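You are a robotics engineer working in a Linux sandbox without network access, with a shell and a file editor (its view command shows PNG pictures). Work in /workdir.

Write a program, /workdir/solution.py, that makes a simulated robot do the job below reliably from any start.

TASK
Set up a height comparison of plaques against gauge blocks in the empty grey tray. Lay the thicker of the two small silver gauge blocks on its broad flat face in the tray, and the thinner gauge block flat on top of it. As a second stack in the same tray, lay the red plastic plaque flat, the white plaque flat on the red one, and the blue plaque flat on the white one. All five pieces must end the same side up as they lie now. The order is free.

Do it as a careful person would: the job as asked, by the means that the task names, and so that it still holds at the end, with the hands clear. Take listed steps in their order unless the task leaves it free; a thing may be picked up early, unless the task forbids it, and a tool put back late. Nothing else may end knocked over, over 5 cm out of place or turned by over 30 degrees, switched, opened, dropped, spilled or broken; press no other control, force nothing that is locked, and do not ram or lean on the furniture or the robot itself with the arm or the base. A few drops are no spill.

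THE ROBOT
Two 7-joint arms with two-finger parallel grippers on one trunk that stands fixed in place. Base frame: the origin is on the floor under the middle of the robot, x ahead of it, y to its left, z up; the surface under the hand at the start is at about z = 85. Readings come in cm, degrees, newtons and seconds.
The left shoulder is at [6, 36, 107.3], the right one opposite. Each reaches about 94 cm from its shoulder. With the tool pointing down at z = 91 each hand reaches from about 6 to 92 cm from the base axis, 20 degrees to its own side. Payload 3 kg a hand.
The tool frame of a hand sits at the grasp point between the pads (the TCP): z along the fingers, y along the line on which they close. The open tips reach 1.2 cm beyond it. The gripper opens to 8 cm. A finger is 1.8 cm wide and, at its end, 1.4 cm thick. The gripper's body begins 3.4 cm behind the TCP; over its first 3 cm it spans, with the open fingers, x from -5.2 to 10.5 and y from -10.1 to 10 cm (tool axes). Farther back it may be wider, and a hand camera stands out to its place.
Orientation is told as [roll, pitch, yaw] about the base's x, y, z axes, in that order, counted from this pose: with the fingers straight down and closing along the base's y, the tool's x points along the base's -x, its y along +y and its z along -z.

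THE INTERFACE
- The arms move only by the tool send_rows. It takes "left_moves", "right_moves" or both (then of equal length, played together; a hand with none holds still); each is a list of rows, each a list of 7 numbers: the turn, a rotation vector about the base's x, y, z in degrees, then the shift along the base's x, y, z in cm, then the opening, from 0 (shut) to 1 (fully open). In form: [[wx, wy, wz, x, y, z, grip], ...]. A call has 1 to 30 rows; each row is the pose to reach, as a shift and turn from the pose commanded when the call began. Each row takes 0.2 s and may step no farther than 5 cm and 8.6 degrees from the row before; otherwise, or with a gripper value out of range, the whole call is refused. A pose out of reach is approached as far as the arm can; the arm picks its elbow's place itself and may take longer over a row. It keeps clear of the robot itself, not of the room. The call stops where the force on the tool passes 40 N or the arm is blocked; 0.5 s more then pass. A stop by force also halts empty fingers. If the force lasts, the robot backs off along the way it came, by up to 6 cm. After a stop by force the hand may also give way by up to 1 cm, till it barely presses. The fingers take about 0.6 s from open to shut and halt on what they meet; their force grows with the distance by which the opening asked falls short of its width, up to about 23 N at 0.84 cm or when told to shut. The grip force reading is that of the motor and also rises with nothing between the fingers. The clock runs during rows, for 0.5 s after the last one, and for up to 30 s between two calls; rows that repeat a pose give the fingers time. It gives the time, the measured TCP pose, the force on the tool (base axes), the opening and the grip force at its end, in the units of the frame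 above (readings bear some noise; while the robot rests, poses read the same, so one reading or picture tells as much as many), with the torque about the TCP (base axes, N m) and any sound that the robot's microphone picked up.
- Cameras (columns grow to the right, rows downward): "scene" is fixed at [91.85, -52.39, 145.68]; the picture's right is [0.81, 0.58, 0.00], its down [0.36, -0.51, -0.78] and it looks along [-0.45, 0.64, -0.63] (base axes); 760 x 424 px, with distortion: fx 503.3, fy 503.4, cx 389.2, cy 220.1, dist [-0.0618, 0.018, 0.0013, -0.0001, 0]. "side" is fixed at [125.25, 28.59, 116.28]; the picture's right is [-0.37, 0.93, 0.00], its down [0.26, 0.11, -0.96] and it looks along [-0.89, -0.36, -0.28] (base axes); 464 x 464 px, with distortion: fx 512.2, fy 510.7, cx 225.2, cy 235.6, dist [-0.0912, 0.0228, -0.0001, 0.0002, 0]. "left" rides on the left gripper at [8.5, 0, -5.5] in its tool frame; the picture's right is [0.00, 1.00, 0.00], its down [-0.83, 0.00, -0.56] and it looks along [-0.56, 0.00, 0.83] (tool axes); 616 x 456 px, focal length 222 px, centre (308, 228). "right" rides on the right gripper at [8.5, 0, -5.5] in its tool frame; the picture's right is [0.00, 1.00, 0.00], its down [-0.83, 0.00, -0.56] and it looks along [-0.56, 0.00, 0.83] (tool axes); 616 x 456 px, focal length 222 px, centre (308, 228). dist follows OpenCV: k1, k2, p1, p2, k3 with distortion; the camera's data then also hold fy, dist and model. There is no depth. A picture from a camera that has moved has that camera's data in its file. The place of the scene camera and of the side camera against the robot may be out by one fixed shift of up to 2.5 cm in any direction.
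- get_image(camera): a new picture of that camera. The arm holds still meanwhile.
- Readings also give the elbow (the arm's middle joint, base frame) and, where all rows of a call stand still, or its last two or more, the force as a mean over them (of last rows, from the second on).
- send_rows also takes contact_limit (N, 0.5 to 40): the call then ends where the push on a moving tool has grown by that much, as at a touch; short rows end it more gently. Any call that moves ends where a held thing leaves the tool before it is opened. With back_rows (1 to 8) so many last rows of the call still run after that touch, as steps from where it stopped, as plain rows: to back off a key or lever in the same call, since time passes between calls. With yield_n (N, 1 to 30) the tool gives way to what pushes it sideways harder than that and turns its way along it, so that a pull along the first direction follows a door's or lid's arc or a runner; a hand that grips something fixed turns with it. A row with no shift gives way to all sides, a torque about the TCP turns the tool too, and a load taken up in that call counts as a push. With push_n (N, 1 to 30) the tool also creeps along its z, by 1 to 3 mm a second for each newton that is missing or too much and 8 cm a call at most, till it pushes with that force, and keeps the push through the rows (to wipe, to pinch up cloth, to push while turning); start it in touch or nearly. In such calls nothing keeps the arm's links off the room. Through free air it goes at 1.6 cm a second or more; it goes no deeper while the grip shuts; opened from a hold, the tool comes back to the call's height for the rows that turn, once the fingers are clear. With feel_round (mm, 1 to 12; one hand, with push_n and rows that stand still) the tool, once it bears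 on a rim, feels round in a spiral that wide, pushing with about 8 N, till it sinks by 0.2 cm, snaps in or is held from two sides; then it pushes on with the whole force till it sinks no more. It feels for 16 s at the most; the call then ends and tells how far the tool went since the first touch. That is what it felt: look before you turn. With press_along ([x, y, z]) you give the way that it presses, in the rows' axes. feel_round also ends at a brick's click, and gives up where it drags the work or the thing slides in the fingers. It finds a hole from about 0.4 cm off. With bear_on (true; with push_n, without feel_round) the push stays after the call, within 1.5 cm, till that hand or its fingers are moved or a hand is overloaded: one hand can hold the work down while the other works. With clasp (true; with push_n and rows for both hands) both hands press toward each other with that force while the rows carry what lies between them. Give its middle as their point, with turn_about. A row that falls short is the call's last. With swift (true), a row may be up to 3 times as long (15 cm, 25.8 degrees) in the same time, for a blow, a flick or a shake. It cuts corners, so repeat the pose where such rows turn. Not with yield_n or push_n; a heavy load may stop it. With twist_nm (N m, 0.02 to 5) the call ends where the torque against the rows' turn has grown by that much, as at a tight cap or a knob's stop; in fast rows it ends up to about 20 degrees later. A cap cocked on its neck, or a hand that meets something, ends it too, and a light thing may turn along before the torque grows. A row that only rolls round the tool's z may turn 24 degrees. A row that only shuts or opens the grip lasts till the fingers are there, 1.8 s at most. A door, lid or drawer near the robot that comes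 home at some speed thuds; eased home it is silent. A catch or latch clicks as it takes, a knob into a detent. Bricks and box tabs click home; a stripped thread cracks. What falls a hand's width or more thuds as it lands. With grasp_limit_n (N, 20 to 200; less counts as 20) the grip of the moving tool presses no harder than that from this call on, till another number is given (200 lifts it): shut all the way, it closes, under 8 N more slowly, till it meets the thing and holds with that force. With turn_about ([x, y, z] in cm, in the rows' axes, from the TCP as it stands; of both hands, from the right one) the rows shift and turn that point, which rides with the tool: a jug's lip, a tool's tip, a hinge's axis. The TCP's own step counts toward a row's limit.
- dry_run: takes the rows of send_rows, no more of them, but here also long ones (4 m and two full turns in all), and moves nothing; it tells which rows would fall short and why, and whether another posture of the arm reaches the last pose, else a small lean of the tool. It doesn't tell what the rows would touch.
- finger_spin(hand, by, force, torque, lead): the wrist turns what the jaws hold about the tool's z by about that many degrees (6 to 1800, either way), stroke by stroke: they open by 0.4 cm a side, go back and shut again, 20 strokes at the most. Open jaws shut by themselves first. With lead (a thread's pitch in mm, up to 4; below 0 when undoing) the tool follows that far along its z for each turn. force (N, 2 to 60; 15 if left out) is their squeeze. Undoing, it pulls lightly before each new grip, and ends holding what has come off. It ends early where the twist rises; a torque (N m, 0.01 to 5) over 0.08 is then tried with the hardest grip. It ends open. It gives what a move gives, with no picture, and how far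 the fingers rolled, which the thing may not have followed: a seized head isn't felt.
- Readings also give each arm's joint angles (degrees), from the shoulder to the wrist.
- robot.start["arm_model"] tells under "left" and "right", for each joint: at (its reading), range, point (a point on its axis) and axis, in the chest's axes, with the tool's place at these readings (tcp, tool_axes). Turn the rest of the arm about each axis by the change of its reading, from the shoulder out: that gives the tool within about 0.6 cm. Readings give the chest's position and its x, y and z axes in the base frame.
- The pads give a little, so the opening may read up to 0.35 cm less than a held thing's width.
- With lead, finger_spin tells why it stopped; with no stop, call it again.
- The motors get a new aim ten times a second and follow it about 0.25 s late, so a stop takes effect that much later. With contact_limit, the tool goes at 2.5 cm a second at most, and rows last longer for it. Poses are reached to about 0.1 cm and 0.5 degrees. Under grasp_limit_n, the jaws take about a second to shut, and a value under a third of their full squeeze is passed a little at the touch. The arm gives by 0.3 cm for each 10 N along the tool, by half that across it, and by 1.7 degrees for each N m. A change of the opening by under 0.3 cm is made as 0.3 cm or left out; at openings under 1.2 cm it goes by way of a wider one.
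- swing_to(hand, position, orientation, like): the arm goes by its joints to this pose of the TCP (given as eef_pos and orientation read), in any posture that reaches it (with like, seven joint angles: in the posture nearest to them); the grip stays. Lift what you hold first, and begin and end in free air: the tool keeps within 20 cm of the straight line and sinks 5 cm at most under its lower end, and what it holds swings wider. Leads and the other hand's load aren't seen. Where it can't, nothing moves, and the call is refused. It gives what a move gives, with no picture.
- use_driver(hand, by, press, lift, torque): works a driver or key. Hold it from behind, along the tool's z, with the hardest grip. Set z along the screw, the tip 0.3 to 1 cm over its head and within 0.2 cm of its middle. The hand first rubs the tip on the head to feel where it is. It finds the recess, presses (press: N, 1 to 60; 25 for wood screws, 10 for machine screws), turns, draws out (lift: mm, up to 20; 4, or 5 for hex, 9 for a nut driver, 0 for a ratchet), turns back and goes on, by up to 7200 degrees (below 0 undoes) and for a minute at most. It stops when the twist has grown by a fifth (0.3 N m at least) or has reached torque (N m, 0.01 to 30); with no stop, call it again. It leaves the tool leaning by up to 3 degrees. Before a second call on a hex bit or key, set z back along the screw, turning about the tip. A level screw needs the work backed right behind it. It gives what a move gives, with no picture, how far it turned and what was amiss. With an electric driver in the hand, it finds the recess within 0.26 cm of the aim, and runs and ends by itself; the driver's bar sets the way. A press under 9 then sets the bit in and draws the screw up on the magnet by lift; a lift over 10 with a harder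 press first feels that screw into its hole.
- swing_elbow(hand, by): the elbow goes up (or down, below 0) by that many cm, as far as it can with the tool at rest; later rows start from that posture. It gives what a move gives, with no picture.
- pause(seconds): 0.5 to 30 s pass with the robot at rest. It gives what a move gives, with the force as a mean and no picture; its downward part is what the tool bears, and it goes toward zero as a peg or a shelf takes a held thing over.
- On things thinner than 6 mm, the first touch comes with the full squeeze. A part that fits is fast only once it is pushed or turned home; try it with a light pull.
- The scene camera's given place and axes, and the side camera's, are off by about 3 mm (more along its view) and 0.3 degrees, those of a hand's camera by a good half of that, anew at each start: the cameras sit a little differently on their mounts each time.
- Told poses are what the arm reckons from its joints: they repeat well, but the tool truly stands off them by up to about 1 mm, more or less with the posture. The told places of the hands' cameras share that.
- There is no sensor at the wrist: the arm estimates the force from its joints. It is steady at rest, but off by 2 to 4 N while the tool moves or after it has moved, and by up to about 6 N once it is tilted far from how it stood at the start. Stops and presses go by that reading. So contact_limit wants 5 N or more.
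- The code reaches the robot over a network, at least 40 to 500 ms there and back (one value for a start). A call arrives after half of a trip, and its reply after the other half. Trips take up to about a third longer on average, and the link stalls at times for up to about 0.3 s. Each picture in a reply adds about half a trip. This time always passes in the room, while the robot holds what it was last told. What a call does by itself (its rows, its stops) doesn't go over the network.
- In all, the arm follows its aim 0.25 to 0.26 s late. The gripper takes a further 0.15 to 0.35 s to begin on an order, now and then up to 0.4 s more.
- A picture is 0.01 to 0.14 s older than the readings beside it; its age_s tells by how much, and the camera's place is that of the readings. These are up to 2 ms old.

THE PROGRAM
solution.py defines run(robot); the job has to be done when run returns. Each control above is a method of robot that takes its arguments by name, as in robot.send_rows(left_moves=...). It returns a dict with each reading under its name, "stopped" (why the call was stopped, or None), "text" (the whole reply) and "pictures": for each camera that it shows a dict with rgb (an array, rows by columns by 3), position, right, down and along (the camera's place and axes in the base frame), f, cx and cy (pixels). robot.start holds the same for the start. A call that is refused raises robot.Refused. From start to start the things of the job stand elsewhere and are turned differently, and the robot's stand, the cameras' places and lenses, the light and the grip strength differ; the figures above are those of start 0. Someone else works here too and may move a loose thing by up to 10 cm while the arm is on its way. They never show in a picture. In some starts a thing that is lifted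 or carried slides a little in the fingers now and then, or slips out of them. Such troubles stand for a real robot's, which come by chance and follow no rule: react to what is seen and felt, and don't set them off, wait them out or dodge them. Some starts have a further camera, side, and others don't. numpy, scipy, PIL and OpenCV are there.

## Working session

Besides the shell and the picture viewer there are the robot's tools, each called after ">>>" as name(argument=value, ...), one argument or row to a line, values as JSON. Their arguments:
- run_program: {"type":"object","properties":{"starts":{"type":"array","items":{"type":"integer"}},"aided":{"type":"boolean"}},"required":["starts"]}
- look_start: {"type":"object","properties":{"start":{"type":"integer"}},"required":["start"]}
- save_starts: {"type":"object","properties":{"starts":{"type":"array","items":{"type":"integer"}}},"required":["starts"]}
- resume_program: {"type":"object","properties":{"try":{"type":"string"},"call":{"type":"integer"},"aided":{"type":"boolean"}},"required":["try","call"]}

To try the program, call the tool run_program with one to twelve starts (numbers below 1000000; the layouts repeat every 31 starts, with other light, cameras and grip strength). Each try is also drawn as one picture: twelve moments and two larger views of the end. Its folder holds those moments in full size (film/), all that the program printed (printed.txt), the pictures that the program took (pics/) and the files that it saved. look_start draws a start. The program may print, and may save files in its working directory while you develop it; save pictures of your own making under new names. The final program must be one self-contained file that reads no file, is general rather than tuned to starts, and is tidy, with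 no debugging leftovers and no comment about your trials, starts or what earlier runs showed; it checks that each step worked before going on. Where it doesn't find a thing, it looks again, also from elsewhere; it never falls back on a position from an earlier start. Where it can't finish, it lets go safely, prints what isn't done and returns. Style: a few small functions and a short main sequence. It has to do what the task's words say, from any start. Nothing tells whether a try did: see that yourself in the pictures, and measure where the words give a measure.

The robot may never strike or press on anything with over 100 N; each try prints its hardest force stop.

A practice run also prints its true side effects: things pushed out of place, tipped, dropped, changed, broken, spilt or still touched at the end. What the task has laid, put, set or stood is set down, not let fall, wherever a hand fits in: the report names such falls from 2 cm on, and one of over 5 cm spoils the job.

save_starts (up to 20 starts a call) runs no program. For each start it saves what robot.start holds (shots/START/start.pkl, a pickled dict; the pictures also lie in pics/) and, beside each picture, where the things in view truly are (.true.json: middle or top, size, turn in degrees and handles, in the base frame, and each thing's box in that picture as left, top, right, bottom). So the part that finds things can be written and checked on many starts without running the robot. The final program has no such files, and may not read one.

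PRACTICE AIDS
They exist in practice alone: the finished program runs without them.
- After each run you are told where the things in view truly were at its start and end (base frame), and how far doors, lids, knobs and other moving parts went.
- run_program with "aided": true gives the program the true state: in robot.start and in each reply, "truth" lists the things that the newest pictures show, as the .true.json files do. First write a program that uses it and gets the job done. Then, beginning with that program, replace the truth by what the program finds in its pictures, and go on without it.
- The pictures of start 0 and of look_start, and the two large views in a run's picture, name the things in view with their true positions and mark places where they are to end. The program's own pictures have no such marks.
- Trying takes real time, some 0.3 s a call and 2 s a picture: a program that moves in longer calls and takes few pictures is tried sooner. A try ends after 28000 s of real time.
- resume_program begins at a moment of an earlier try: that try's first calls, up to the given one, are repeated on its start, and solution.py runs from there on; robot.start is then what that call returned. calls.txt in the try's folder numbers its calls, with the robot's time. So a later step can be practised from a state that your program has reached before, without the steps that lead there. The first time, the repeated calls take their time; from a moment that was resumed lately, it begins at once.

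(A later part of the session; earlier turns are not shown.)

```bash
cd /workdir/dev; diff prog_v7.py prog.py; ls ../runs | tail -3; cat prog.py wrap.py | cmp - ../solution.py && echo logged-version-in-place
```

```text
290c290,291
<             unmoved = max(0, 1 - apart(box, self.things[name]) ** 2) if faint else 0
---
>             # The silver block hardly shows against the tray's floor, so its last place there counts for more.
>             unmoved = max(0, 1 - apart(box, self.things[name]) ** 2) if laid and name == "thick" else 0
293,294c294
<         # The silver block hardly shows against the tray's floor, so its last place there counts for more.
<         faint = name == "thick" and name in self.things and self.inset(self.things[name]) > 0
---
>         laid = name in self.things and name != "tray" and self.inset(self.things[name]) > 0
298c298
<         boxes += [fit(views, self.settled(name))] if faint else []
---
>         boxes += [fit(views, self.settled(name))] if laid and name != "thin" else []
303c303
<         """What speaks against this box being the named thing: tilt, distance, lying too low, or the other block."""
---
>         """What speaks against this box being the named thing: tilt, distance, lying too low, or another piece."""
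307c307
<         other = self.things.get({"thick": "thin", "thin": "thick"}.get(name))
---
>         other = self.things.get({"thick": "thin", "thin": "thick", "white": "red", "blue": "white"}.get(name))
309c309
<             stacked = name == "thin" and self.inset(other) > 0
---
>             stacked = name != "thick" and self.inset(other) > 0
369,374c369,375
<     def next_piece(self):
<         """The topmost piece that lies askew or wrongly in the tray, or else the first one that is not in place."""
<         undone = [name for name in BASES if not self.in_place(name)]
<         strays = [name for name in undone if name not in self.missing and not self.covered(name)
<                   and (self.inset(self.things[name]) > -2 or not self.lies_level(name))]
<         return max(strays, key=lambda name: self.things[name].top, default=undone[0] if undone else None)
---
>     def to_move(self):
>         """The pieces that lie askew or wrongly in the tray, from the top down, then those whose base is ready."""
>         undone = [name for name in BASES if not (self.missing & {"tray", name} or self.in_place(name))]
>         strays = [name for name in undone
>                   if not self.covered(name) and (self.inset(self.things[name]) > -2 or not self.lies_level(name))]
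>         ready = [name for name in undone if BASES[name] == "tray" or self.in_place(BASES[name])]
>         return sorted(strays, key=lambda name: -self.things[name].top) + ready
417c418,419
<         return abs(wrap(pose.yaw - self.bearing(pose), 360))
---
>         """The hand's turn against the arm's direction; the wrist's range lies evenly about -45."""
>         return wrap(pose.yaw - self.bearing(pose) + 45, 360) - 45
420c422
<         """A cost that grows toward the end of the arm's reach and is infinite beyond it or the wrist's range."""
---
>         """A cost that grows toward the end of the reach and with the hand turned round; infinite if out of range."""
426c428
<         if stretch > MAX_STRETCH or self.twist(pose) > 108:
---
>         if stretch > MAX_STRETCH or not -198 < self.twist(pose) < 108:
428c430
<         return max(0, stretch - 68) ** 2 / 4
---
>         return max(0, stretch - 68) ** 2 / 4 + 40 * (self.twist(pose) < -108)
444,445c446
<         bearing = self.bearing(goal)
<         ends = np.array([[*pose.position(), bearing + wrap(pose.yaw - bearing, 360), pose.lean]
---
>         ends = np.array([[*pose.position(), self.bearing(pose) + self.twist(pose), pose.lean]
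527c528
<                     piece.top - piece.size[2] + TIP * np.cos(lean) + 0.9 * np.sin(lean), yaw, self.lean)
---
>                     piece.top - piece.size[2] + TIP * np.cos(lean) + 0.9 * abs(np.sin(lean)), yaw, self.lean)
538c539,540
<     for turn, share, lean in product((0, 90, 180, 270), (0, 0.15, -0.15, 0.28, -0.28), (0, 7, 14)):
---
>     leans = 0, 7, 14, -21, -28      # the camera leaves more room for leaning backward
>     for turn, share, lean in product((0, 90, 180, 270), (0, 0.15, -0.15, 0.28, -0.28), leans):
540c542
<         cost = 1.5 * (turn % 180 > 0) + 10 * share ** 2 + 0.4 * lean + 0.01 * slope ** 2
---
>         cost = 1.5 * (turn % 180 > 0) + 10 * share ** 2 + 0.4 * abs(lean) + 0.01 * slope ** 2
577c579
<     """The best arm, grip and place for this piece's next move, or None; failures make it try other ways."""
---
>     """The piece with the best arm, grip and place for its next move, or None; failures make it try other ways."""
583c585,586
<     if scene.lies_level(name):
---
>     # After a long struggle on top of its base, a piece is taken off first, so that the base is seen again.
>     if scene.lies_level(name) and not (failures > 2 and scene.covered(BASES[name])):
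595c598
<                 least, best = total, (arm, grip, goal)
---
>                 least, best = total, (name, arm, grip, goal)
636c639
<         return 2 * arm.twist(pose) + abs(wrap(pose.yaw - grip.pose(goal).yaw, 360))
---
>         return 2 * abs(arm.twist(pose)) + abs(wrap(pose.yaw - grip.pose(goal).yaw, 360))
679,680c682,683
<         name = scene.next_piece()
<         if name is None or scene.missing & {"tray", name} or not (move := plan(arms, scene, name, failures)):
---
>         moves = (plan(arms, scene, name, failures) for name in scene.to_move())
>         if not (move := next(filter(None, moves), None)):
682c685
<         arm, grip, goal = move
---
>         name, arm, grip, goal = move
020_start2932
020_start3035
021_start2314
logged-version-in-place
```

>>> run_program(
  starts=[4000,4001,4002,4003,4004,4005,4006,4010,4011,4012,4020,4021],
  aided=true,
)

```text
start 4000: the program ran to its end; ended at 417 s after 217 calls; force stops 0; side effects: none; picture: runs/022_start4000/film.png
truly, at the start (base frame, cm): gauge block middle [55.1, -3.7, 85.5], turned -71.0 degrees; tested sample tray top [76.1, -14.4, 85.4], turned 32.0 degrees; gauge block middle [56.9, -8.9, 85.2], turned 125.0 degrees; test plaque middle [56.5, -25.9, 85.2], turned 116.0 degrees; test plaque middle [70.9, 10.0, 85.2], turned -110.0 degrees; test plaque middle [60.8, 4.7, 85.2], turned 54.0 degrees; thickness gauge zero button middle [75.1, 38.4, 97.6], slid to -0.0 (shut 0.0, open 0.3); white door switch plunger middle [74.0, -36.7, 88.7], slid to -0.0 (shut 0.0, open 0.8); thickness gauge spindle middle [77.0, 40.0, 100.7], slid to -0.0 (shut 0.0, open 3.5); door switch middle [74.0, -36.7, 86.7], turned -95.0 degrees; grey door switch plunger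 middle [74.1, -42.4, 88.7], slid to -0.0 (shut 0.0, open 0.8); thickness gauge on button middle [75.1, 41.6, 97.6], slid to -0.0 (shut 0.0, open 0.3); door switch middle [74.1, -42.4, 86.7], turned -85.0 degrees; black door switch plunger middle [73.4, -49.0, 88.7], slid to -0.0 (shut 0.0, open 0.8); second white door switch plunger middle [80.7, -36.8, 88.7], slid to -0.0 (shut 0.0, open 0.8); door switch middle [73.4, -49.0, 86.7], turned -91.0 degrees
truly, at the end (base frame, cm): gauge block middle [72.8, -20.7, 85.9], turned -148.0 degrees; tested sample tray top [76.1, -14.4, 85.4], turned 32.0 degrees; gauge block middle [72.9, -20.6, 86.6], turned 30.0 degrees; test plaque middle [71.2, -14.6, 85.6], turned -149.0 degrees; test plaque middle [71.3, -14.6, 86.1], turned -148.0 degrees; test plaque middle [71.1, -14.6, 86.6], turned 33.0 degrees; abrader power switch middle [53.2, 57.6, 91.1], turned to -7.0 degrees (shut -7.0, open 7.0); abrader rubs dial middle [51.5, 62.3, 90.9], turned to -0.0 degrees (shut 0.0, open 70.0); abrader supply reel middle [62.6, 64.5, 103.0], turned to 0.0 degrees (shut 0.0, open 360.0); abrader reset button middle [51.3, 66.5, 90.1], slid to -0.0 (shut 0.0, open 0.3); thickness gauge spindle middle [77.0, 40.0, 100.7], slid to -0.0 (shut 0.0, open 3.5); life tester preset dial middle [48.9, -76.2, 108.5], turned to 0.0 degrees (shut 0.0, open 120.0); white door switch plunger middle [74.0, -36.7, 88.7], slid to -0.0 (shut 0.0, open 0.8)
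truly, parts that move: thickness gauge zero button slides from 0 (shut) to 3 (open) mm: -0 at the start, -0 to -0 on the way, -0 at the end; white door switch plunger slides from 0 (shut) to 8 (open) mm: -0 at the start, -0 to -0 on the way, -0 at the end; thickness gauge spindle slides from 0 (shut) to 35 (open) mm: -0 at the start, -0 to -0 on the way, -0 at the end; grey door switch plunger slides from 0 (shut) to 8 (open) mm: -0 at the start, -0 to -0 on the way, -0 at the end; thickness gauge on button slides from 0 (shut) to 3 (open) mm: -0 at the start, -0 to -0 on the way, -0 at the end; black door switch plunger slides from 0 (shut) to 8 (open) mm: -0 at the start, -0 to -0 on the way, -0 at the end; second white door switch plunger slides from 0 (shut) to 8 (open) mm: -0 at the start, -0 to -0 on the way, -0 at the end; abrader power switch turns from -7 (shut) to 7 (open) degrees: -7 at the start, -7 to -7 on the way, -7 at the end
Both stacks are in place.

start 4001: the program ran to its end; ended at 450 s after 243 calls; force stops 0; side effects: none; picture: runs/022_start4001/film.png
truly, at the start (base frame, cm): gauge block middle [58.0, 7.4, 85.5], turned 162.0 degrees; tested sample tray top [81.2, 1.0, 85.4], turned -88.0 degrees; gauge block middle [51.6, 3.1, 85.2], turned -15.0 degrees; test plaque middle [60.3, -6.0, 85.2], turned 55.0 degrees; test plaque middle [77.3, 28.0, 85.2], turned -138.0 degrees; test plaque middle [65.3, 19.3, 85.2], turned -30.0 degrees; thickness gauge zero button middle [75.1, 48.4, 97.6], slid to -0.0 (shut 0.0, open 0.3); white door switch plunger middle [78.2, -17.9, 88.7], slid to -0.0 (shut 0.0, open 0.8); thickness gauge spindle middle [77.0, 50.0, 100.7], slid to -0.0 (shut 0.0, open 3.5); door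 switch middle [78.2, -17.9, 86.7], turned -95.0 degrees; grey door switch plunger middle [78.3, -23.6, 88.7], slid to -0.0 (shut 0.0, open 0.8); door switch middle [78.3, -23.6, 86.7], turned -85.0 degrees; thickness gauge middle [80.0, 50.0, 93.7], turned -90.0 degrees; sample tray middle [81.2, -24.0, 86.1], turned -90.0 degrees; second white door switch plunger middle [84.9, -18.0, 88.7], slid to -0.0 (shut 0.0, open 0.8); second grey door switch plunger middle [84.6, -23.8, 88.7], slid to -0.0 (shut 0.0, open 0.8)
truly, at the end (base frame, cm): gauge block middle [77.5, -5.8, 85.9], turned -177.0 degrees; tested sample tray top [81.2, 1.0, 85.4], turned -88.0 degrees; gauge block middle [77.5, -5.8, 86.6], turned 4.0 degrees; test plaque middle [77.8, 5.5, 85.6], turned -88.0 degrees; test plaque middle [77.8, 5.6, 86.1], turned -88.0 degrees; test plaque middle [77.8, 5.5, 86.6], turned -87.0 degrees; abrader power switch middle [53.2, 67.6, 91.1], turned to -7.0 degrees (shut -7.0, open 7.0); life tester ram middle [54.1, -72.0, 101.2], slid to -0.0 (shut 0.0, open 6.0); thickness gauge zero button middle [75.1, 48.4, 97.6], slid to -0.0 (shut 0.0, open 0.3); thickness gauge on button middle [75.1, 51.6, 97.6], slid to -0.0 (shut 0.0, open 0.3)
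truly, parts that move: thickness gauge zero button slides from 0 (shut) to 3 (open) mm: -0 at the start, -0 to -0 on the way, -0 at the end; white door switch plunger slides from 0 (shut) to 8 (open) mm: -0 at the start, -0 to -0 on the way, -0 at the end; thickness gauge spindle slides from 0 (shut) to 35 (open) mm: -0 at the start, -0 to -0 on the way, -0 at the end; grey door switch plunger slides from 0 (shut) to 8 (open) mm: -0 at the start, -0 to -0 on the way, -0 at the end; second white door switch plunger slides from 0 (shut) to 8 (open) mm: -0 at the start, -0 to -0 on the way, -0 at the end; second grey door switch plunger slides from 0 (shut) to 8 (open) mm: -0 at the start, -0 to -0 on the way, -0 at the end; abrader power switch turns from -7 (shut) to 7 (open) degrees: -7 at the start, -7 to -7 on the way, -7 at the end; black door switch plunger slides from 0 (shut) to 8 (open) mm: -0 at the start, -0 to -0 on the way, -0 at the end
The thin piece slipped from the fingers.
Both stacks are in place.

start 4002: the program ran to its end; ended at 367 s after 191 calls; force stops 0; side effects: none; picture: runs/022_start4002/film.png
truly, at the start (base frame, cm): gauge block middle [54.8, 4.0, 85.5], turned 73.0 degrees; tested sample tray top [78.3, -4.0, 85.4], turned -88.0 degrees; gauge block middle [56.3, -1.6, 85.2], turned 106.0 degrees; test plaque middle [56.2, -14.4, 85.2], turned 115.0 degrees; test plaque middle [73.6, 19.9, 85.2], turned 72.0 degrees; test plaque middle [63.2, 13.1, 85.2], turned 42.0 degrees; thickness gauge zero button middle [80.1, 43.4, 97.6], slid to -0.0 (shut 0.0, open 0.3); thickness gauge spindle middle [82.0, 45.0, 100.7], slid to -0.0 (shut 0.0, open 3.5); thickness gauge on button middle [80.1, 46.6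, 97.6], slid to -0.0 (shut 0.0, open 0.3); white door switch plunger middle [75.3, -22.9, 88.7], slid to -0.0 (shut 0.0, open 0.8); grey door switch plunger middle [75.4, -28.6, 88.7], slid to -0.0 (shut 0.0, open 0.8); door switch middle [75.3, -22.9, 86.7], turned -95.0 degrees; door switch middle [75.4, -28.6, 86.7], turned -85.0 degrees; door switch middle [74.7, -35.2, 86.7], turned -91.0 degrees; thickness gauge middle [85.0, 45.0, 93.7], turned -90.0 degrees; sample tray middle [78.3, -29.0, 86.1], turned -90.0 degrees
truly, at the end (base frame, cm): gauge block middle [75.2, -10.6, 85.9], turned 3.0 degrees; tested sample tray top [78.3, -4.0, 85.4], turned -88.0 degrees; gauge block middle [75.0, -10.5, 86.6], turned 2.0 degrees; test plaque middle [76.0, -4.0, 85.6], turned 92.0 degrees; test plaque middle [76.1, -3.6, 86.1], turned -88.0 degrees; test plaque middle [76.2, -3.5, 86.6], turned 91.0 degrees; abrader power switch middle [58.2, 62.6, 91.1], turned to -7.0 degrees (shut -7.0, open 7.0); abrader rubs dial middle [56.5, 67.3, 90.9], turned to -0.0 degrees (shut 0.0, open 70.0)
truly, parts that move: thickness gauge zero button slides from 0 (shut) to 3 (open) mm: -0 at the start, -0 to -0 on the way, -0 at the end; thickness gauge spindle slides from 0 (shut) to 35 (open) mm: -0 at the start, -0 to -0 on the way, -0 at the end; thickness gauge on button slides from 0 (shut) to 3 (open) mm: -0 at the start, -0 to -0 on the way, -0 at the end; white door switch plunger slides from 0 (shut) to 8 (open) mm: -0 at the start, -0 to -0 on the way, -0 at the end; grey door switch plunger slides from 0 (shut) to 8 (open) mm: -0 at the start, -0 to -0 on the way, -0 at the end; second white door switch plunger slides from 0 (shut) to 8 (open) mm: -0 at the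 start, -0 to -0 on the way, -0 at the end; second grey door switch plunger slides from 0 (shut) to 8 (open) mm: -0 at the start, -0 to -0 on the way, -0 at the end; abrader power switch turns from -7 (shut) to 7 (open) degrees: -7 at the start, -7 to -7 on the way, -7 at the end
Both stacks are in place.

start 4003: the program ran to its end; ended at 474 s after 223 calls; force stops 0; side effects: none; picture: runs/022_start4003/film.png
truly, at the start (base frame, cm): gauge block middle [55.0, 8.7, 85.5], turned 57.0 degrees; tested sample tray top [75.9, -4.1, 85.4], turned 6.0 degrees; gauge block middle [49.8, -9.9, 85.2], turned 37.0 degrees; test plaque middle [50.3, -17.9, 85.2], turned 135.0 degrees; test plaque middle [76.1, 10.5, 85.2], turned 88.0 degrees; test plaque middle [64.8, 15.4, 85.2], turned 48.0 degrees; thickness gauge zero button middle [75.1, 43.4, 97.6], slid to -0.0 (shut 0.0, open 0.3); thickness gauge spindle middle [77.0, 45.0, 100.7], slid to -0.0 (shut 0.0, open 3.5); thickness gauge on button middle [75.1, 46.6, 97.6], slid to -0.0 (shut 0.0, open 0.3); white door switch plunger middle [74.0, -26.8, 88.7], slid to -0.0 (shut 0.0, open 0.8); door switch middle [74.0, -26.8, 86.7], turned -95.0 degrees; lamp module middle [84.0, 24.1, 86.1], turned -90.0 degrees; grey door switch plunger middle [74.1, -32.5, 88.7], slid to -0.0 (shut 0.0, open 0.8); door switch middle [74.1, -32.5, 86.7], turned -85.0 degrees; thickness gauge middle [80.0, 45.0, 93.7], turned -90.0 degrees; black door switch plunger middle [73.4, -39.1, 88.7], slid to -0.0 (shut 0.0, open 0.8)
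truly, at the end (base frame, cm): gauge block middle [79.4, -7.5, 85.9], turned 6.0 degrees; tested sample tray top [75.9, -4.1, 85.4], turned 6.0 degrees; gauge block middle [79.3, -7.8, 86.6], turned 5.0 degrees; test plaque middle [70.3, -3.4, 85.6], turned 96.0 degrees; test plaque middle [70.3, -3.5, 86.1], turned -84.0 degrees; test plaque middle [70.3, -3.7, 86.6], turned -84.0 degrees; life tester preset dial middle [48.9, -71.2, 108.5], turned to 0.0 degrees (shut 0.0, open 120.0); abrader power switch middle [53.2, 62.6, 91.1], turned to -7.0 degrees (shut -7.0, open 7.0); abrader rubs dial middle [51.5, 67.3, 90.9], turned to -0.0 degrees (shut 0.0, open 70.0); thickness gauge on button middle [75.1, 46.6, 97.6], slid to -0.0 (shut 0.0, open 0.3); thickness gauge spindle middle [77.0, 45.0, 100.7], slid to -0.0 (shut 0.0, open 3.5); black door switch plunger middle [73.4, -39.1, 88.7], slid to -0.0 (shut 0.0, open 0.8); abrader supply reel middle [62.6, 69.5, 103.0], turned to 0.0 degrees (shut 0.0, open 360.0); grey door switch plunger middle [74.1, -32.5, 88.7], slid to -0.0 (shut 0.0, open 0.8)
truly, parts that move: thickness gauge zero button slides from 0 (shut) to 3 (open) mm: -0 at the start, -0 to -0 on the way, -0 at the end; thickness gauge spindle slides from 0 (shut) to 35 (open) mm: -0 at the start, -0 to -0 on the way, -0 at the end; thickness gauge on button slides from 0 (shut) to 3 (open) mm: -0 at the start, -0 to -0 on the way, -0 at the end; white door switch plunger slides from 0 (shut) to 8 (open) mm: -0 at the start, -0 to -0 on the way, -0 at the end; grey door switch plunger slides from 0 (shut) to 8 (open) mm: -0 at the start, -0 to -0 on the way, -0 at the end; black door switch plunger slides from 0 (shut) to 8 (open) mm: -0 at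 the start, -0 to -0 on the way, -0 at the end; abrader power switch turns from -7 (shut) to 7 (open) degrees: -7 at the start, -7 to -7 on the way, -7 at the end; second white door switch plunger slides from 0 (shut) to 8 (open) mm: -0 at the start, -0 to -0 on the way, -0 at the end
The thin piece slipped from the fingers.
Both stacks are in place.

start 4004: the program ran to its end; ended at 487 s after 250 calls; force stops 0; side effects: none; picture: runs/022_start4004/film.png
truly, at the start (base frame, cm): gauge block middle [65.0, -2.3, 85.5], turned -5.0 degrees; tested sample tray top [82.0, -15.7, 85.4], turned -88.0 degrees; gauge block middle [64.5, -11.2, 85.2], turned 77.0 degrees; test plaque middle [57.2, -22.7, 85.2], turned 45.0 degrees; test plaque middle [79.4, 15.2, 85.2], turned -97.0 degrees; test plaque middle [67.4, 7.2, 85.2], turned 34.0 degrees; white door switch plunger middle [79.0, -34.6, 88.7], slid to -0.0 (shut 0.0, open 0.8); grey door switch plunger middle [79.1, -40.3, 88.7], slid to -0.0 (shut 0.0, open 0.8); door switch middle [79.0, -34.6, 86.7], turned -95.0 degrees; door switch middle [79.1, -40.3, 86.7], turned -85.0 degrees; black door switch plunger middle [78.4, -46.9, 88.7], slid to -0.0 (shut 0.0, open 0.8); door switch middle [78.4, -46.9, 86.7], turned -91.0 degrees; sample tray middle [82.0, -40.7, 86.1], turned -90.0 degrees; second white door switch plunger middle [85.7, -34.7, 88.7], slid to -0.0 (shut 0.0, open 0.8); second grey door switch plunger middle [85.4, -40.5, 88.7], slid to -0.0 (shut 0.0, open 0.8); door switch middle [85.7, -34.7, 86.7], turned -88.0 degrees
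truly, at the end (base frame, cm): gauge block middle [79.1, -22.4, 85.9], turned 2.0 degrees; tested sample tray top [82.2, -15.7, 85.4], turned -88.0 degrees; gauge block middle [78.8, -22.3, 86.6], turned 2.0 degrees; test plaque middle [79.5, -13.6, 85.6], turned 92.0 degrees; test plaque middle [79.4, -13.5, 86.1], turned -88.0 degrees; test plaque middle [79.2, -13.4, 86.6], turned 92.0 degrees; abrader power switch middle [58.2, 57.6, 91.1], turned to -7.0 degrees (shut -7.0, open 7.0); abrader rubs dial middle [56.5, 62.3, 90.9], turned to -0.0 degrees (shut 0.0, open 70.0); abrader reset button middle [56.3, 66.5, 90.1], slid to -0.0 (shut 0.0, open 0.3); abrader supply reel middle [67.6, 64.5, 103.0], turned to 0.0 degrees (shut 0.0, open 360.0)
truly, parts that move: white door switch plunger slides from 0 (shut) to 8 (open) mm: -0 at the start, -0 to -0 on the way, -0 at the end; grey door switch plunger slides from 0 (shut) to 8 (open) mm: -0 at the start, -0 to -0 on the way, -0 at the end; black door switch plunger slides from 0 (shut) to 8 (open) mm: -0 at the start, -0 to -0 on the way, -0 at the end; second white door switch plunger slides from 0 (shut) to 8 (open) mm: -0 at the start, -0 to -0 on the way, -0 at the end; second grey door switch plunger slides from 0 (shut) to 8 (open) mm: -0 at the start, -0 to -0 on the way, -0 at the end; abrader power switch turns from -7 (shut) to 7 (open) degrees: -7 at the start, -7 to -7 on the way, -7 at the end; abrader rubs dial turns from 0 (shut) to 70 (open) degrees: -0 at the start, -0 to -0 on the way, -0 at the end; abrader reset button slides from 0 (shut) to 3 (open) mm: -0 at the start, -0 to -0 on the way, -0 at the end
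Both stacks are in place.

start 4005: the program ran to its end; ended at 478 s after 255 calls; force stops 0; side effects: none; picture: runs/022_start4005/film.png
truly, at the start (base frame, cm): gauge block middle [54.4, -0.8, 85.5], turned -51.0 degrees; tested sample tray top [79.4, -15.8, 85.4], turned -89.0 degrees; gauge block middle [53.1, -14.2, 85.2], turned 164.0 degrees; test plaque middle [50.6, -21.8, 85.2], turned 146.0 degrees; test plaque middle [77.7, 11.4, 85.2], turned -98.0 degrees; test plaque middle [60.4, 4.2, 85.2], turned -79.0 degrees; thickness gauge zero button middle [75.1, 38.4, 97.6], slid to -0.0 (shut 0.0, open 0.3); thickness gauge spindle middle [77.0, 40.0, 100.7], slid to -0.0 (shut 0.0, open 3.5); white door switch plunger middle [74.0, -35.9, 88.7], slid to -0.0 (shut 0.0, open 0.8); lamp module middle [84.0, 15.0, 86.1], turned -90.0 degrees; thickness gauge on button middle [75.1, 41.6, 97.6], slid to -0.0 (shut 0.0, open 0.3); door switch middle [74.0, -35.9, 86.7], turned -95.0 degrees; grey door switch plunger middle [74.1, -41.6, 88.7], slid to -0.0 (shut 0.0, open 0.8); door switch middle [74.1, -41.6, 86.7], turned -85.0 degrees; second white door switch plunger middle [80.7, -36.0, 88.7], slid to -0.0 (shut 0.0, open 0.8); sample tray middle [79.4, -15.8, 86.1], turned -89.0 degrees
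truly, at the end (base frame, cm): gauge block middle [76.5, -19.2, 85.9], turned -179.0 degrees; tested sample tray top [79.4, -15.8, 85.4], turned -89.0 degrees; gauge block middle [76.2, -19.2, 86.6], turned -179.0 degrees; test plaque middle [77.1, -11.4, 85.6], turned -89.0 degrees; test plaque middle [77.3, -11.3, 86.1], turned -89.0 degrees; test plaque middle [77.5, -11.1, 86.6], turned -89.0 degrees; abrader power switch middle [53.2, 57.6, 91.1], turned to -7.0 degrees (shut -7.0, open 7.0); abrader rubs dial middle [51.5, 62.3, 90.9], turned to -0.0 degrees (shut 0.0, open 70.0); abrader supply reel middle [62.6, 64.5, 103.0], turned to 0.0 degrees (shut 0.0, open 360.0); abrader reset button middle [51.3, 66.5, 90.1], slid to -0.0 (shut 0.0, open 0.3); thickness gauge spindle middle [77.0, 40.0, 100.7], slid to -0.0 (shut 0.0, open 3.5); abrader start button middle [51.3, 70.3, 90.1], slid to -0.0 (shut 0.0, open 0.3); white door switch plunger middle [74.0, -35.9, 88.7], slid to -0.0 (shut 0.0, open 0.8)
truly, parts that move: thickness gauge zero button slides from 0 (shut) to 3 (open) mm: -0 at the start, -0 to -0 on the way, -0 at the end; thickness gauge spindle slides from 0 (shut) to 35 (open) mm: -0 at the start, -0 to -0 on the way, -0 at the end; white door switch plunger slides from 0 (shut) to 8 (open) mm: -0 at the start, -0 to -0 on the way, -0 at the end; thickness gauge on button slides from 0 (shut) to 3 (open) mm: -0 at the start, -0 to -0 on the way, -0 at the end; grey door switch plunger slides from 0 (shut) to 8 (open) mm: -0 at the start, -0 to -0 on the way, -0 at the end; second white door switch plunger slides from 0 (shut) to 8 (open) mm: -0 at the start, -0 to -0 on the way, -0 at the end; abrader power switch turns from -7 (shut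) to 7 (open) degrees: -7 at the start, -7 to -7 on the way, -7 at the end; abrader rubs dial turns from 0 (shut) to 70 (open) degrees: -0 at the start, -0 to -0 on the way, -0 at the end
The blue piece slipped from the fingers.
Both stacks are in place.

start 4006: the program ran to its end; ended at 530 s after 280 calls; force stops 0; side effects: none; picture: runs/022_start4006/film.png
truly, at the start (base frame, cm): gauge block middle [44.4, 9.4, 85.5], turned -109.0 degrees; tested sample tray top [72.7, -3.2, 85.4], turned -100.0 degrees; gauge block middle [46.9, -8.9, 85.2], turned 63.0 degrees; test plaque middle [45.6, -21.2, 85.2], turned 115.0 degrees; test plaque middle [71.6, 14.9, 85.2], turned -45.0 degrees; test plaque middle [62.0, 18.1, 85.2], turned -156.0 degrees; thickness gauge zero button middle [70.1, 43.4, 97.6], slid to -0.0 (shut 0.0, open 0.3); thickness gauge spindle middle [72.0, 45.0, 100.7], slid to -0.0 (shut 0.0, open 3.5); lamp module middle [75.6, 28.0, 86.1], turned -90.0 degrees; thickness gauge on button middle [70.1, 46.6, 97.6], slid to -0.0 (shut 0.0, open 0.3); white door switch plunger middle [65.6, -22.9, 88.7], slid to -0.0 (shut 0.0, open 0.8); door switch middle [65.6, -22.9, 86.7], turned -95.0 degrees; thickness gauge middle [75.0, 45.0, 93.7], turned -90.0 degrees; grey door switch plunger middle [65.7, -28.6, 88.7], slid to -0.0 (shut 0.0, open 0.8); door switch middle [65.7, -28.6, 86.7], turned -85.0 degrees; second white door switch plunger middle [72.3, -23.0, 88.7], slid to -0.0 (shut 0.0, open 0.8)
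truly, at the end (base frame, cm): gauge block middle [68.3, -9.3, 85.9], turned -11.0 degrees; tested sample tray top [72.7, -3.2, 85.4], turned -100.0 degrees; gauge block middle [68.5, -9.6, 86.6], turned -11.0 degrees; test plaque middle [70.7, -0.7, 85.6], turned 79.0 degrees; test plaque middle [70.7, -0.9, 86.1], turned -100.0 degrees; test plaque middle [70.7, -1.1, 86.6], turned 81.0 degrees; abrader power switch middle [48.2, 62.6, 91.1], turned to -7.0 degrees (shut -7.0, open 7.0); black door switch plunger middle [65.0, -35.2, 88.7], slid to -0.0 (shut 0.0, open 0.8); life tester preset dial middle [43.9, -71.2, 108.5], turned to 0.0 degrees (shut 0.0, open 120.0); thickness gauge zero button middle [70.1, 43.4, 97.6], slid to -0.0 (shut 0.0, open 0.3); grey door switch plunger middle [65.7, -28.6, 88.7], slid to -0.0 (shut 0.0, open 0.8); door switch middle [65.0, -35.2, 86.7], turned -91.0 degrees; thickness gauge on button middle [70.1, 46.6, 97.6], slid to -0.0 (shut 0.0, open 0.3); thickness gauge spindle middle [72.0, 45.0, 100.7], slid to -0.0 (shut 0.0, open 3.5); door switch middle [65.7, -28.6, 86.7], turned -85.0 degrees; white door switch plunger middle [65.6, -22.9, 88.7], slid to -0.0 (shut 0.0, open 0.8)
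truly, parts that move: thickness gauge zero button slides from 0 (shut) to 3 (open) mm: -0 at the start, -0 to -0 on the way, -0 at the end; thickness gauge spindle slides from 0 (shut) to 35 (open) mm: -0 at the start, -0 to -0 on the way, -0 at the end; thickness gauge on button slides from 0 (shut) to 3 (open) mm: -0 at the start, -0 to -0 on the way, -0 at the end; white door switch plunger slides from 0 (shut) to 8 (open) mm: -0 at the start, -0 to -0 on the way, -0 at the end; grey door switch plunger slides from 0 (shut) to 8 (open) mm: -0 at the start, -0 to -0 on the way, -0 at the end; second white door switch plunger slides from 0 (shut) to 8 (open) mm: -0 at the start, -0 to -0 on the way, -0 at the end; black door switch plunger slides from 0 (shut) to 8 (open) mm: -0 at the start, -0 to -0 on the way, -0 at the end; second grey door switch plunger slides from 0 (shut) to 8 (open) mm: -0 at the start, -0 to -0 on the way, -0 at the end
The white piece slipped from the fingers.
The thick piece slipped from the fingers.
Both stacks are in place.

start 4010: the program ran to its end; ended at 379 s after 191 calls; force stops 0; side effects: none; picture: runs/022_start4010/film.png
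truly, at the start (base frame, cm): gauge block middle [64.8, -0.3, 85.5], turned 127.0 degrees; tested sample tray top [80.0, -9.7, 85.4], turned -82.0 degrees; gauge block middle [54.2, -5.9, 85.2], turned 101.0 degrees; test plaque middle [57.8, -17.6, 85.2], turned -140.0 degrees; test plaque middle [82.3, 9.3, 85.2], turned 118.0 degrees; test plaque middle [66.4, 15.1, 85.2], turned -111.0 degrees; thickness gauge zero button middle [80.1, 38.4, 97.6], slid to -0.0 (shut 0.0, open 0.3); thickness gauge spindle middle [82.0, 40.0, 100.7], slid to -0.0 (shut 0.0, open 3.5); thickness gauge on button middle [80.1, 41.6, 97.6], slid to -0.0 (shut 0.0, open 0.3); white door switch plunger middle [74.6, -27.9, 88.7], slid to -0.0 (shut 0.0, open 0.8); grey door switch plunger middle [74.7, -33.6, 88.7], slid to -0.0 (shut 0.0, open 0.8); door switch middle [74.6, -27.9, 86.7], turned -95.0 degrees; door switch middle [74.7, -33.6, 86.7], turned -85.0 degrees; black door switch plunger middle [74.0, -40.2, 88.7], slid to -0.0 (shut 0.0, open 0.8); thickness gauge middle [85.0, 40.0, 93.7], turned -90.0 degrees; abrader power switch middle [58.2, 57.6, 91.1], turned to -7.0 degrees (shut -7.0, open 7.0)
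truly, at the end (base frame, cm): gauge block middle [77.5, -13.7, 85.9], turned 8.0 degrees; tested sample tray top [80.0, -9.6, 85.4], turned -82.0 degrees; gauge block middle [77.6, -13.9, 86.6], turned 8.0 degrees; test plaque middle [77.1, -5.8, 85.6], turned -82.0 degrees; test plaque middle [77.2, -5.9, 86.1], turned 97.0 degrees; test plaque middle [77.4, -6.2, 86.6], turned -83.0 degrees; abrader power switch middle [58.2, 57.6, 91.1], turned to -7.0 degrees (shut -7.0, open 7.0); abrader rubs dial middle [56.5, 62.3, 90.9], turned to -0.0 degrees (shut 0.0, open 70.0); abrader supply reel middle [67.6, 64.5, 103.0], turned to 0.0 degrees (shut 0.0, open 360.0); black door switch plunger middle [74.0, -40.2, 88.7], slid to -0.0 (shut 0.0, open 0.8)
truly, parts that move: thickness gauge zero button slides from 0 (shut) to 3 (open) mm: -0 at the start, -0 to -0 on the way, -0 at the end; thickness gauge spindle slides from 0 (shut) to 35 (open) mm: -0 at the start, -0 to -0 on the way, -0 at the end; thickness gauge on button slides from 0 (shut) to 3 (open) mm: -0 at the start, -0 to -0 on the way, -0 at the end; white door switch plunger slides from 0 (shut) to 8 (open) mm: -0 at the start, -0 to -0 on the way, -0 at the end; grey door switch plunger slides from 0 (shut) to 8 (open) mm: -0 at the start, -0 to -0 on the way, -0 at the end; black door switch plunger slides from 0 (shut) to 8 (open) mm: -0 at the start, -0 to -0 on the way, -0 at the end; abrader power switch turns from -7 (shut) to 7 (open) degrees: -7 at the start, -7 to -7 on the way, -7 at the end; second white door switch plunger slides from 0 (shut) to 8 (open) mm: -0 at the start, -0 to -0 on the way, -0 at the end
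Both stacks are in place.

start 4011: the program ran to its end; ended at 425 s after 225 calls; force stops 0; side effects: none; picture: runs/022_start4011/film.png
truly, at the start (base frame, cm): gauge block middle [49.5, 10.8, 85.5], turned 126.0 degrees; tested sample tray top [72.4, 2.8, 85.4], turned 91.0 degrees; gauge block middle [45.5, -5.9, 85.2], turned 40.0 degrees; test plaque middle [46.7, -18.5, 85.2], turned -2.0 degrees; test plaque middle [71.8, 20.5, 85.2], turned -85.0 degrees; test plaque middle [61.9, 22.8, 85.2], turned -19.0 degrees; white door switch plunger middle [72.3, -17.9, 88.7], slid to -0.0 (shut 0.0, open 0.8); grey door switch plunger middle [72.4, -23.6, 88.7], slid to -0.0 (shut 0.0, open 0.8); black door switch plunger middle [71.7, -30.2, 88.7], slid to -0.0 (shut 0.0, open 0.8); door switch middle [72.3, -17.9, 86.7], turned -95.0 degrees; door switch middle [72.4, -23.6, 86.7], turned -85.0 degrees; door switch middle [71.7, -30.2, 86.7], turned -91.0 degrees; second white door switch plunger middle [79.0, -18.0, 88.7], slid to -0.0 (shut 0.0, open 0.8); second grey door switch plunger middle [78.7, -23.8, 88.7], slid to -0.0 (shut 0.0, open 0.8); sample tray middle [75.3, -24.0, 86.1], turned -90.0 degrees; door switch middle [79.0, -18.0, 86.7], turned -88.0 degrees
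truly, at the end (base frame, cm): gauge block middle [68.9, 9.2, 85.9], turned -179.0 degrees; tested sample tray top [72.4, 2.8, 85.4], turned 91.0 degrees; gauge block middle [68.9, 9.0, 86.6], turned 1.0 degrees; test plaque middle [70.0, 2.5, 85.6], turned -90.0 degrees; test plaque middle [70.0, 2.3, 86.1], turned -89.0 degrees; test plaque middle [70.0, 2.1, 86.6], turned -89.0 degrees; life tester preset dial middle [43.9, -66.2, 108.5], turned to 0.0 degrees (shut 0.0, open 120.0); thickness gauge zero button middle [70.1, 48.4, 97.6], slid to -0.0 (shut 0.0, open 0.3); thickness gauge spindle middle [72.0, 50.0, 100.7], slid to -0.0 (shut 0.0, open 3.5); life tester ram middle [49.1, -72.0, 101.2], slid to -0.0 (shut 0.0, open 6.0); black door switch plunger middle [71.7, -30.2, 88.7], slid to -0.0 (shut 0.0, open 0.8); door switch middle [71.7, -30.2, 86.7], turned -91.0 degrees; grey door switch plunger middle [72.4, -23.6, 88.7], slid to -0.0 (shut 0.0, open 0.8)
truly, parts that move: white door switch plunger slides from 0 (shut) to 8 (open) mm: -0 at the start, -0 to -0 on the way, -0 at the end; grey door switch plunger slides from 0 (shut) to 8 (open) mm: -0 at the start, -0 to -0 on the way, -0 at the end; black door switch plunger slides from 0 (shut) to 8 (open) mm: -0 at the start, -0 to -0 on the way, -0 at the end; second white door switch plunger slides from 0 (shut) to 8 (open) mm: -0 at the start, -0 to -0 on the way, -0 at the end; second grey door switch plunger slides from 0 (shut) to 8 (open) mm: -0 at the start, -0 to -0 on the way, -0 at the end; life tester preset dial turns from 0 (shut) to 120 (open) degrees: 0 at the start, 0 to 0 on the way, 0 at the end; life tester ram slides from 0 (shut) to 60 (open) mm: -0 at the start, -0 to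 -0 on the way, -0 at the end; thickness gauge spindle slides from 0 (shut) to 35 (open) mm: -0 at the start, -0 to -0 on the way, -0 at the end
The thick piece slipped from the fingers.
Both stacks are in place.

start 4012: the program ran to its end; ended at 362 s after 191 calls; force stops 0; side effects: none; picture: runs/022_start4012/film.png
truly, at the start (base frame, cm): gauge block middle [47.7, 2.6, 85.5], turned -119.0 degrees; tested sample tray top [73.0, -8.9, 85.4], turned -167.0 degrees; gauge block middle [51.5, -13.3, 85.2], turned 71.0 degrees; test plaque middle [54.4, -21.6, 85.2], turned -166.0 degrees; test plaque middle [76.1, 9.1, 85.2], turned 28.0 degrees; test plaque middle [66.7, 13.0, 85.2], turned -55.0 degrees; white door switch plunger middle [74.0, -29.3, 88.7], slid to -0.0 (shut 0.0, open 0.8); door switch middle [74.0, -29.3, 86.7], turned -95.0 degrees; grey door switch plunger middle [74.1, -35.0, 88.7], slid to -0.0 (shut 0.0, open 0.8); door switch middle [74.1, -35.0, 86.7], turned -85.0 degrees; black door switch plunger middle [73.4, -41.6, 88.7], slid to -0.0 (shut 0.0, open 0.8); second white door switch plunger middle [80.7, -29.4, 88.7], slid to -0.0 (shut 0.0, open 0.8); door switch middle [73.4, -41.6, 86.7], turned -91.0 degrees; sample tray middle [73.0, -8.9, 86.1], turned -167.0 degrees; sample tray middle [77.0, -35.4, 86.1], turned -90.0 degrees; door switch middle [80.7, -29.4, 86.7], turned -88.0 degrees
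truly, at the end (base frame, cm): gauge block middle [67.7, -13.9, 85.9], turned -168.0 degrees; tested sample tray top [73.0, -8.9, 85.4], turned -167.0 degrees; gauge block middle [67.7, -13.8, 86.6], turned 9.0 degrees; test plaque middle [68.2, -7.6, 85.6], turned -167.0 degrees; test plaque middle [68.2, -7.5, 86.1], turned 12.0 degrees; test plaque middle [68.2, -7.6, 86.6], turned 12.0 degrees; abrader power switch middle [53.2, 62.6, 91.1], turned to -7.0 degrees (shut -7.0, open 7.0); abrader rubs dial middle [51.5, 67.3, 90.9], turned to -0.0 degrees (shut 0.0, open 70.0); thickness gauge on button middle [75.1, 46.6, 97.6], slid to -0.0 (shut 0.0, open 0.3); thickness gauge spindle middle [77.0, 45.0, 100.7], slid to -0.0 (shut 0.0, open 3.5); abrader supply reel middle [62.6, 69.5, 103.0], turned to 0.0 degrees (shut 0.0, open 360.0); black door switch plunger middle [73.4, -41.6, 88.7], slid to -0.0 (shut 0.0, open 0.8); grey door switch plunger middle [74.1, -35.0, 88.7], slid to -0.0 (shut 0.0, open 0.8); white door switch plunger middle [74.0, -29.3, 88.7], slid to -0.0 (shut 0.0, open 0.8)
truly, parts that move: white door switch plunger slides from 0 (shut) to 8 (open) mm: -0 at the start, -0 to -0 on the way, -0 at the end; grey door switch plunger slides from 0 (shut) to 8 (open) mm: -0 at the start, -0 to -0 on the way, -0 at the end; black door switch plunger slides from 0 (shut) to 8 (open) mm: -0 at the start, -0 to -0 on the way, -0 at the end; second white door switch plunger slides from 0 (shut) to 8 (open) mm: -0 at the start, -0 to -0 on the way, -0 at the end; abrader power switch turns from -7 (shut) to 7 (open) degrees: -7 at the start, -7 to -7 on the way, -7 at the end; abrader rubs dial turns from 0 (shut) to 70 (open) degrees: -0 at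 the start, -0 to -0 on the way, -0 at the end; thickness gauge spindle slides from 0 (shut) to 35 (open) mm: -0 at the start, -0 to -0 on the way, -0 at the end; abrader supply reel turns from 0 (shut) to 360 (open) degrees: 0 at the start, 0 to 0 on the way, 0 at the end
Both stacks are in place.

start 4020: the program ran to its end; ended at 383 s after 191 calls; force stops 0; side effects: none; picture: runs/022_start4020/film.png
truly, at the start (base frame, cm): gauge block middle [57.8, -11.0, 85.5], turned 0.0 degrees; tested sample tray top [77.3, -13.0, 85.4], turned -17.0 degrees; gauge block middle [57.7, -19.9, 85.2], turned -75.0 degrees; test plaque middle [62.1, -32.8, 85.2], turned 82.0 degrees; test plaque middle [74.3, 13.3, 85.2], turned 51.0 degrees; test plaque middle [65.5, 10.4, 85.2], turned -2.0 degrees; white door switch plunger middle [74.0, -33.6, 88.7], slid to -0.0 (shut 0.0, open 0.8); thickness gauge spindle middle [77.0, 40.0, 100.7], slid to -0.0 (shut 0.0, open 3.5); door switch middle [74.0, -33.6, 86.7], turned -95.0 degrees; grey door switch plunger middle [74.1, -39.3, 88.7], slid to -0.0 (shut 0.0, open 0.8); door switch middle [74.1, -39.3, 86.7], turned -85.0 degrees; lamp module middle [84.0, 17.3, 86.1], turned -90.0 degrees; sample tray middle [77.3, -13.0, 86.1], turned -17.0 degrees; second white door switch plunger middle [80.7, -33.7, 88.7], slid to -0.0 (shut 0.0, open 0.8); black door switch plunger middle [73.4, -45.9, 88.7], slid to -0.0 (shut 0.0, open 0.8); thickness gauge middle [80.0, 40.0, 93.7], turned -90.0 degrees
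truly, at the end (base frame, cm): gauge block middle [79.2, -17.6, 85.9], turned -16.0 degrees; tested sample tray top [77.3, -13.0, 85.4], turned -17.0 degrees; gauge block middle [79.1, -17.5, 86.6], turned 165.0 degrees; test plaque middle [72.9, -10.8, 85.6], turned 73.0 degrees; test plaque middle [72.8, -10.7, 86.1], turned 72.0 degrees; test plaque middle [72.9, -10.8, 86.6], turned 72.0 degrees; abrader power switch middle [53.2, 57.6, 91.1], turned to -7.0 degrees (shut -7.0, open 7.0); abrader rubs dial middle [51.5, 62.3, 90.9], turned to -0.0 degrees (shut 0.0, open 70.0); abrader supply reel middle [62.6, 64.5, 103.0], turned to 0.0 degrees (shut 0.0, open 360.0); thickness gauge spindle middle [77.0, 40.0, 100.7], slid to -0.0 (shut 0.0, open 3.5); life tester preset dial middle [48.9, -76.2, 108.5], turned to 0.0 degrees (shut 0.0, open 120.0); white door switch plunger middle [74.0, -33.6, 88.7], slid to -0.0 (shut 0.0, open 0.8); grey door switch plunger middle [74.1, -39.3, 88.7], slid to -0.0 (shut 0.0, open 0.8)
truly, parts that move: white door switch plunger slides from 0 (shut) to 8 (open) mm: -0 at the start, -0 to -0 on the way, -0 at the end; thickness gauge spindle slides from 0 (shut) to 35 (open) mm: -0 at the start, -0 to -0 on the way, -0 at the end; grey door switch plunger slides from 0 (shut) to 8 (open) mm: -0 at the start, -0 to -0 on the way, -0 at the end; second white door switch plunger slides from 0 (shut) to 8 (open) mm: -0 at the start, -0 to -0 on the way, -0 at the end; black door switch plunger slides from 0 (shut) to 8 (open) mm: -0 at the start, -0 to -0 on the way, -0 at the end; abrader power switch turns from -7 (shut) to 7 (open) degrees: -7 at the start, -7 to -7 on the way, -7 at the end; abrader rubs dial turns from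 0 (shut) to 70 (open) degrees: -0 at the start, -0 to -0 on the way, -0 at the end; abrader supply reel turns from 0 (shut) to 360 (open) degrees: 0 at the start, 0 to 0 on the way, 0 at the end
Both stacks are in place.

start 4021: the program ran to its end; ended at 542 s after 289 calls; force stops 0; side effects: none; picture: runs/022_start4021/film.png
truly, at the start (base frame, cm): gauge block middle [60.7, 3.6, 85.5], turned -146.0 degrees; tested sample tray top [81.4, -12.5, 85.4], turned 91.0 degrees; gauge block middle [57.4, -10.2, 85.2], turned 32.0 degrees; test plaque middle [65.2, -27.2, 85.2], turned 84.0 degrees; test plaque middle [80.8, 10.9, 85.2], turned 143.0 degrees; test plaque middle [70.6, 12.2, 85.2], turned 137.0 degrees; white door switch plunger middle [79.0, -32.8, 88.7], slid to -0.0 (shut 0.0, open 0.8); door switch middle [79.0, -32.8, 86.7], turned -95.0 degrees; grey door switch plunger middle [79.1, -38.5, 88.7], slid to -0.0 (shut 0.0, open 0.8); door switch middle [79.1, -38.5, 86.7], turned -85.0 degrees; black door switch plunger middle [78.4, -45.1, 88.7], slid to -0.0 (shut 0.0, open 0.8); second white door switch plunger middle [85.7, -32.9, 88.7], slid to -0.0 (shut 0.0, open 0.8); sample tray middle [81.4, -12.5, 86.1], turned 91.0 degrees; door switch middle [78.4, -45.1, 86.7], turned -91.0 degrees; sample tray middle [82.0, -38.9, 86.1], turned -90.0 degrees; door switch middle [85.7, -32.9, 86.7], turned -88.0 degrees
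truly, at the end (base frame, cm): gauge block middle [78.3, -19.5, 85.9], turned -179.0 degrees; tested sample tray top [81.4, -12.7, 85.4], turned 91.0 degrees; gauge block middle [78.1, -19.8, 86.6], turned -1.0 degrees; test plaque middle [78.9, -10.4, 85.6], turned 91.0 degrees; test plaque middle [78.7, -10.6, 86.1], turned 91.0 degrees; test plaque middle [78.6, -10.6, 86.6], turned 91.0 degrees; abrader power switch middle [58.2, 62.6, 91.1], turned to -7.0 degrees (shut -7.0, open 7.0); abrader rubs dial middle [56.5, 67.3, 90.9], turned to -0.0 degrees (shut 0.0, open 70.0)
truly, parts that move: white door switch plunger slides from 0 (shut) to 8 (open) mm: -0 at the start, -0 to -0 on the way, -0 at the end; grey door switch plunger slides from 0 (shut) to 8 (open) mm: -0 at the start, -0 to -0 on the way, -0 at the end; black door switch plunger slides from 0 (shut) to 8 (open) mm: -0 at the start, -0 to -0 on the way, -0 at the end; second white door switch plunger slides from 0 (shut) to 8 (open) mm: -0 at the start, -0 to -0 on the way, -0 at the end; abrader power switch turns from -7 (shut) to 7 (open) degrees: -7 at the start, -7 to -7 on the way, -7 at the end; abrader rubs dial turns from 0 (shut) to 70 (open) degrees: -0 at the start, -0 to -0 on the way, -0 at the end; thickness gauge spindle slides from 0 (shut) to 35 (open) mm: -0 at the start, -0 to -0 on the way, -0 at the end; island bench switches drawer slides from 0 (shut) to 420 (open) mm: 0 at the start, 0 to 0 on the way, 0 at the end
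The thick piece slipped from the fingers.
The thin piece slipped from the fingers.
Both stacks are in place.
```

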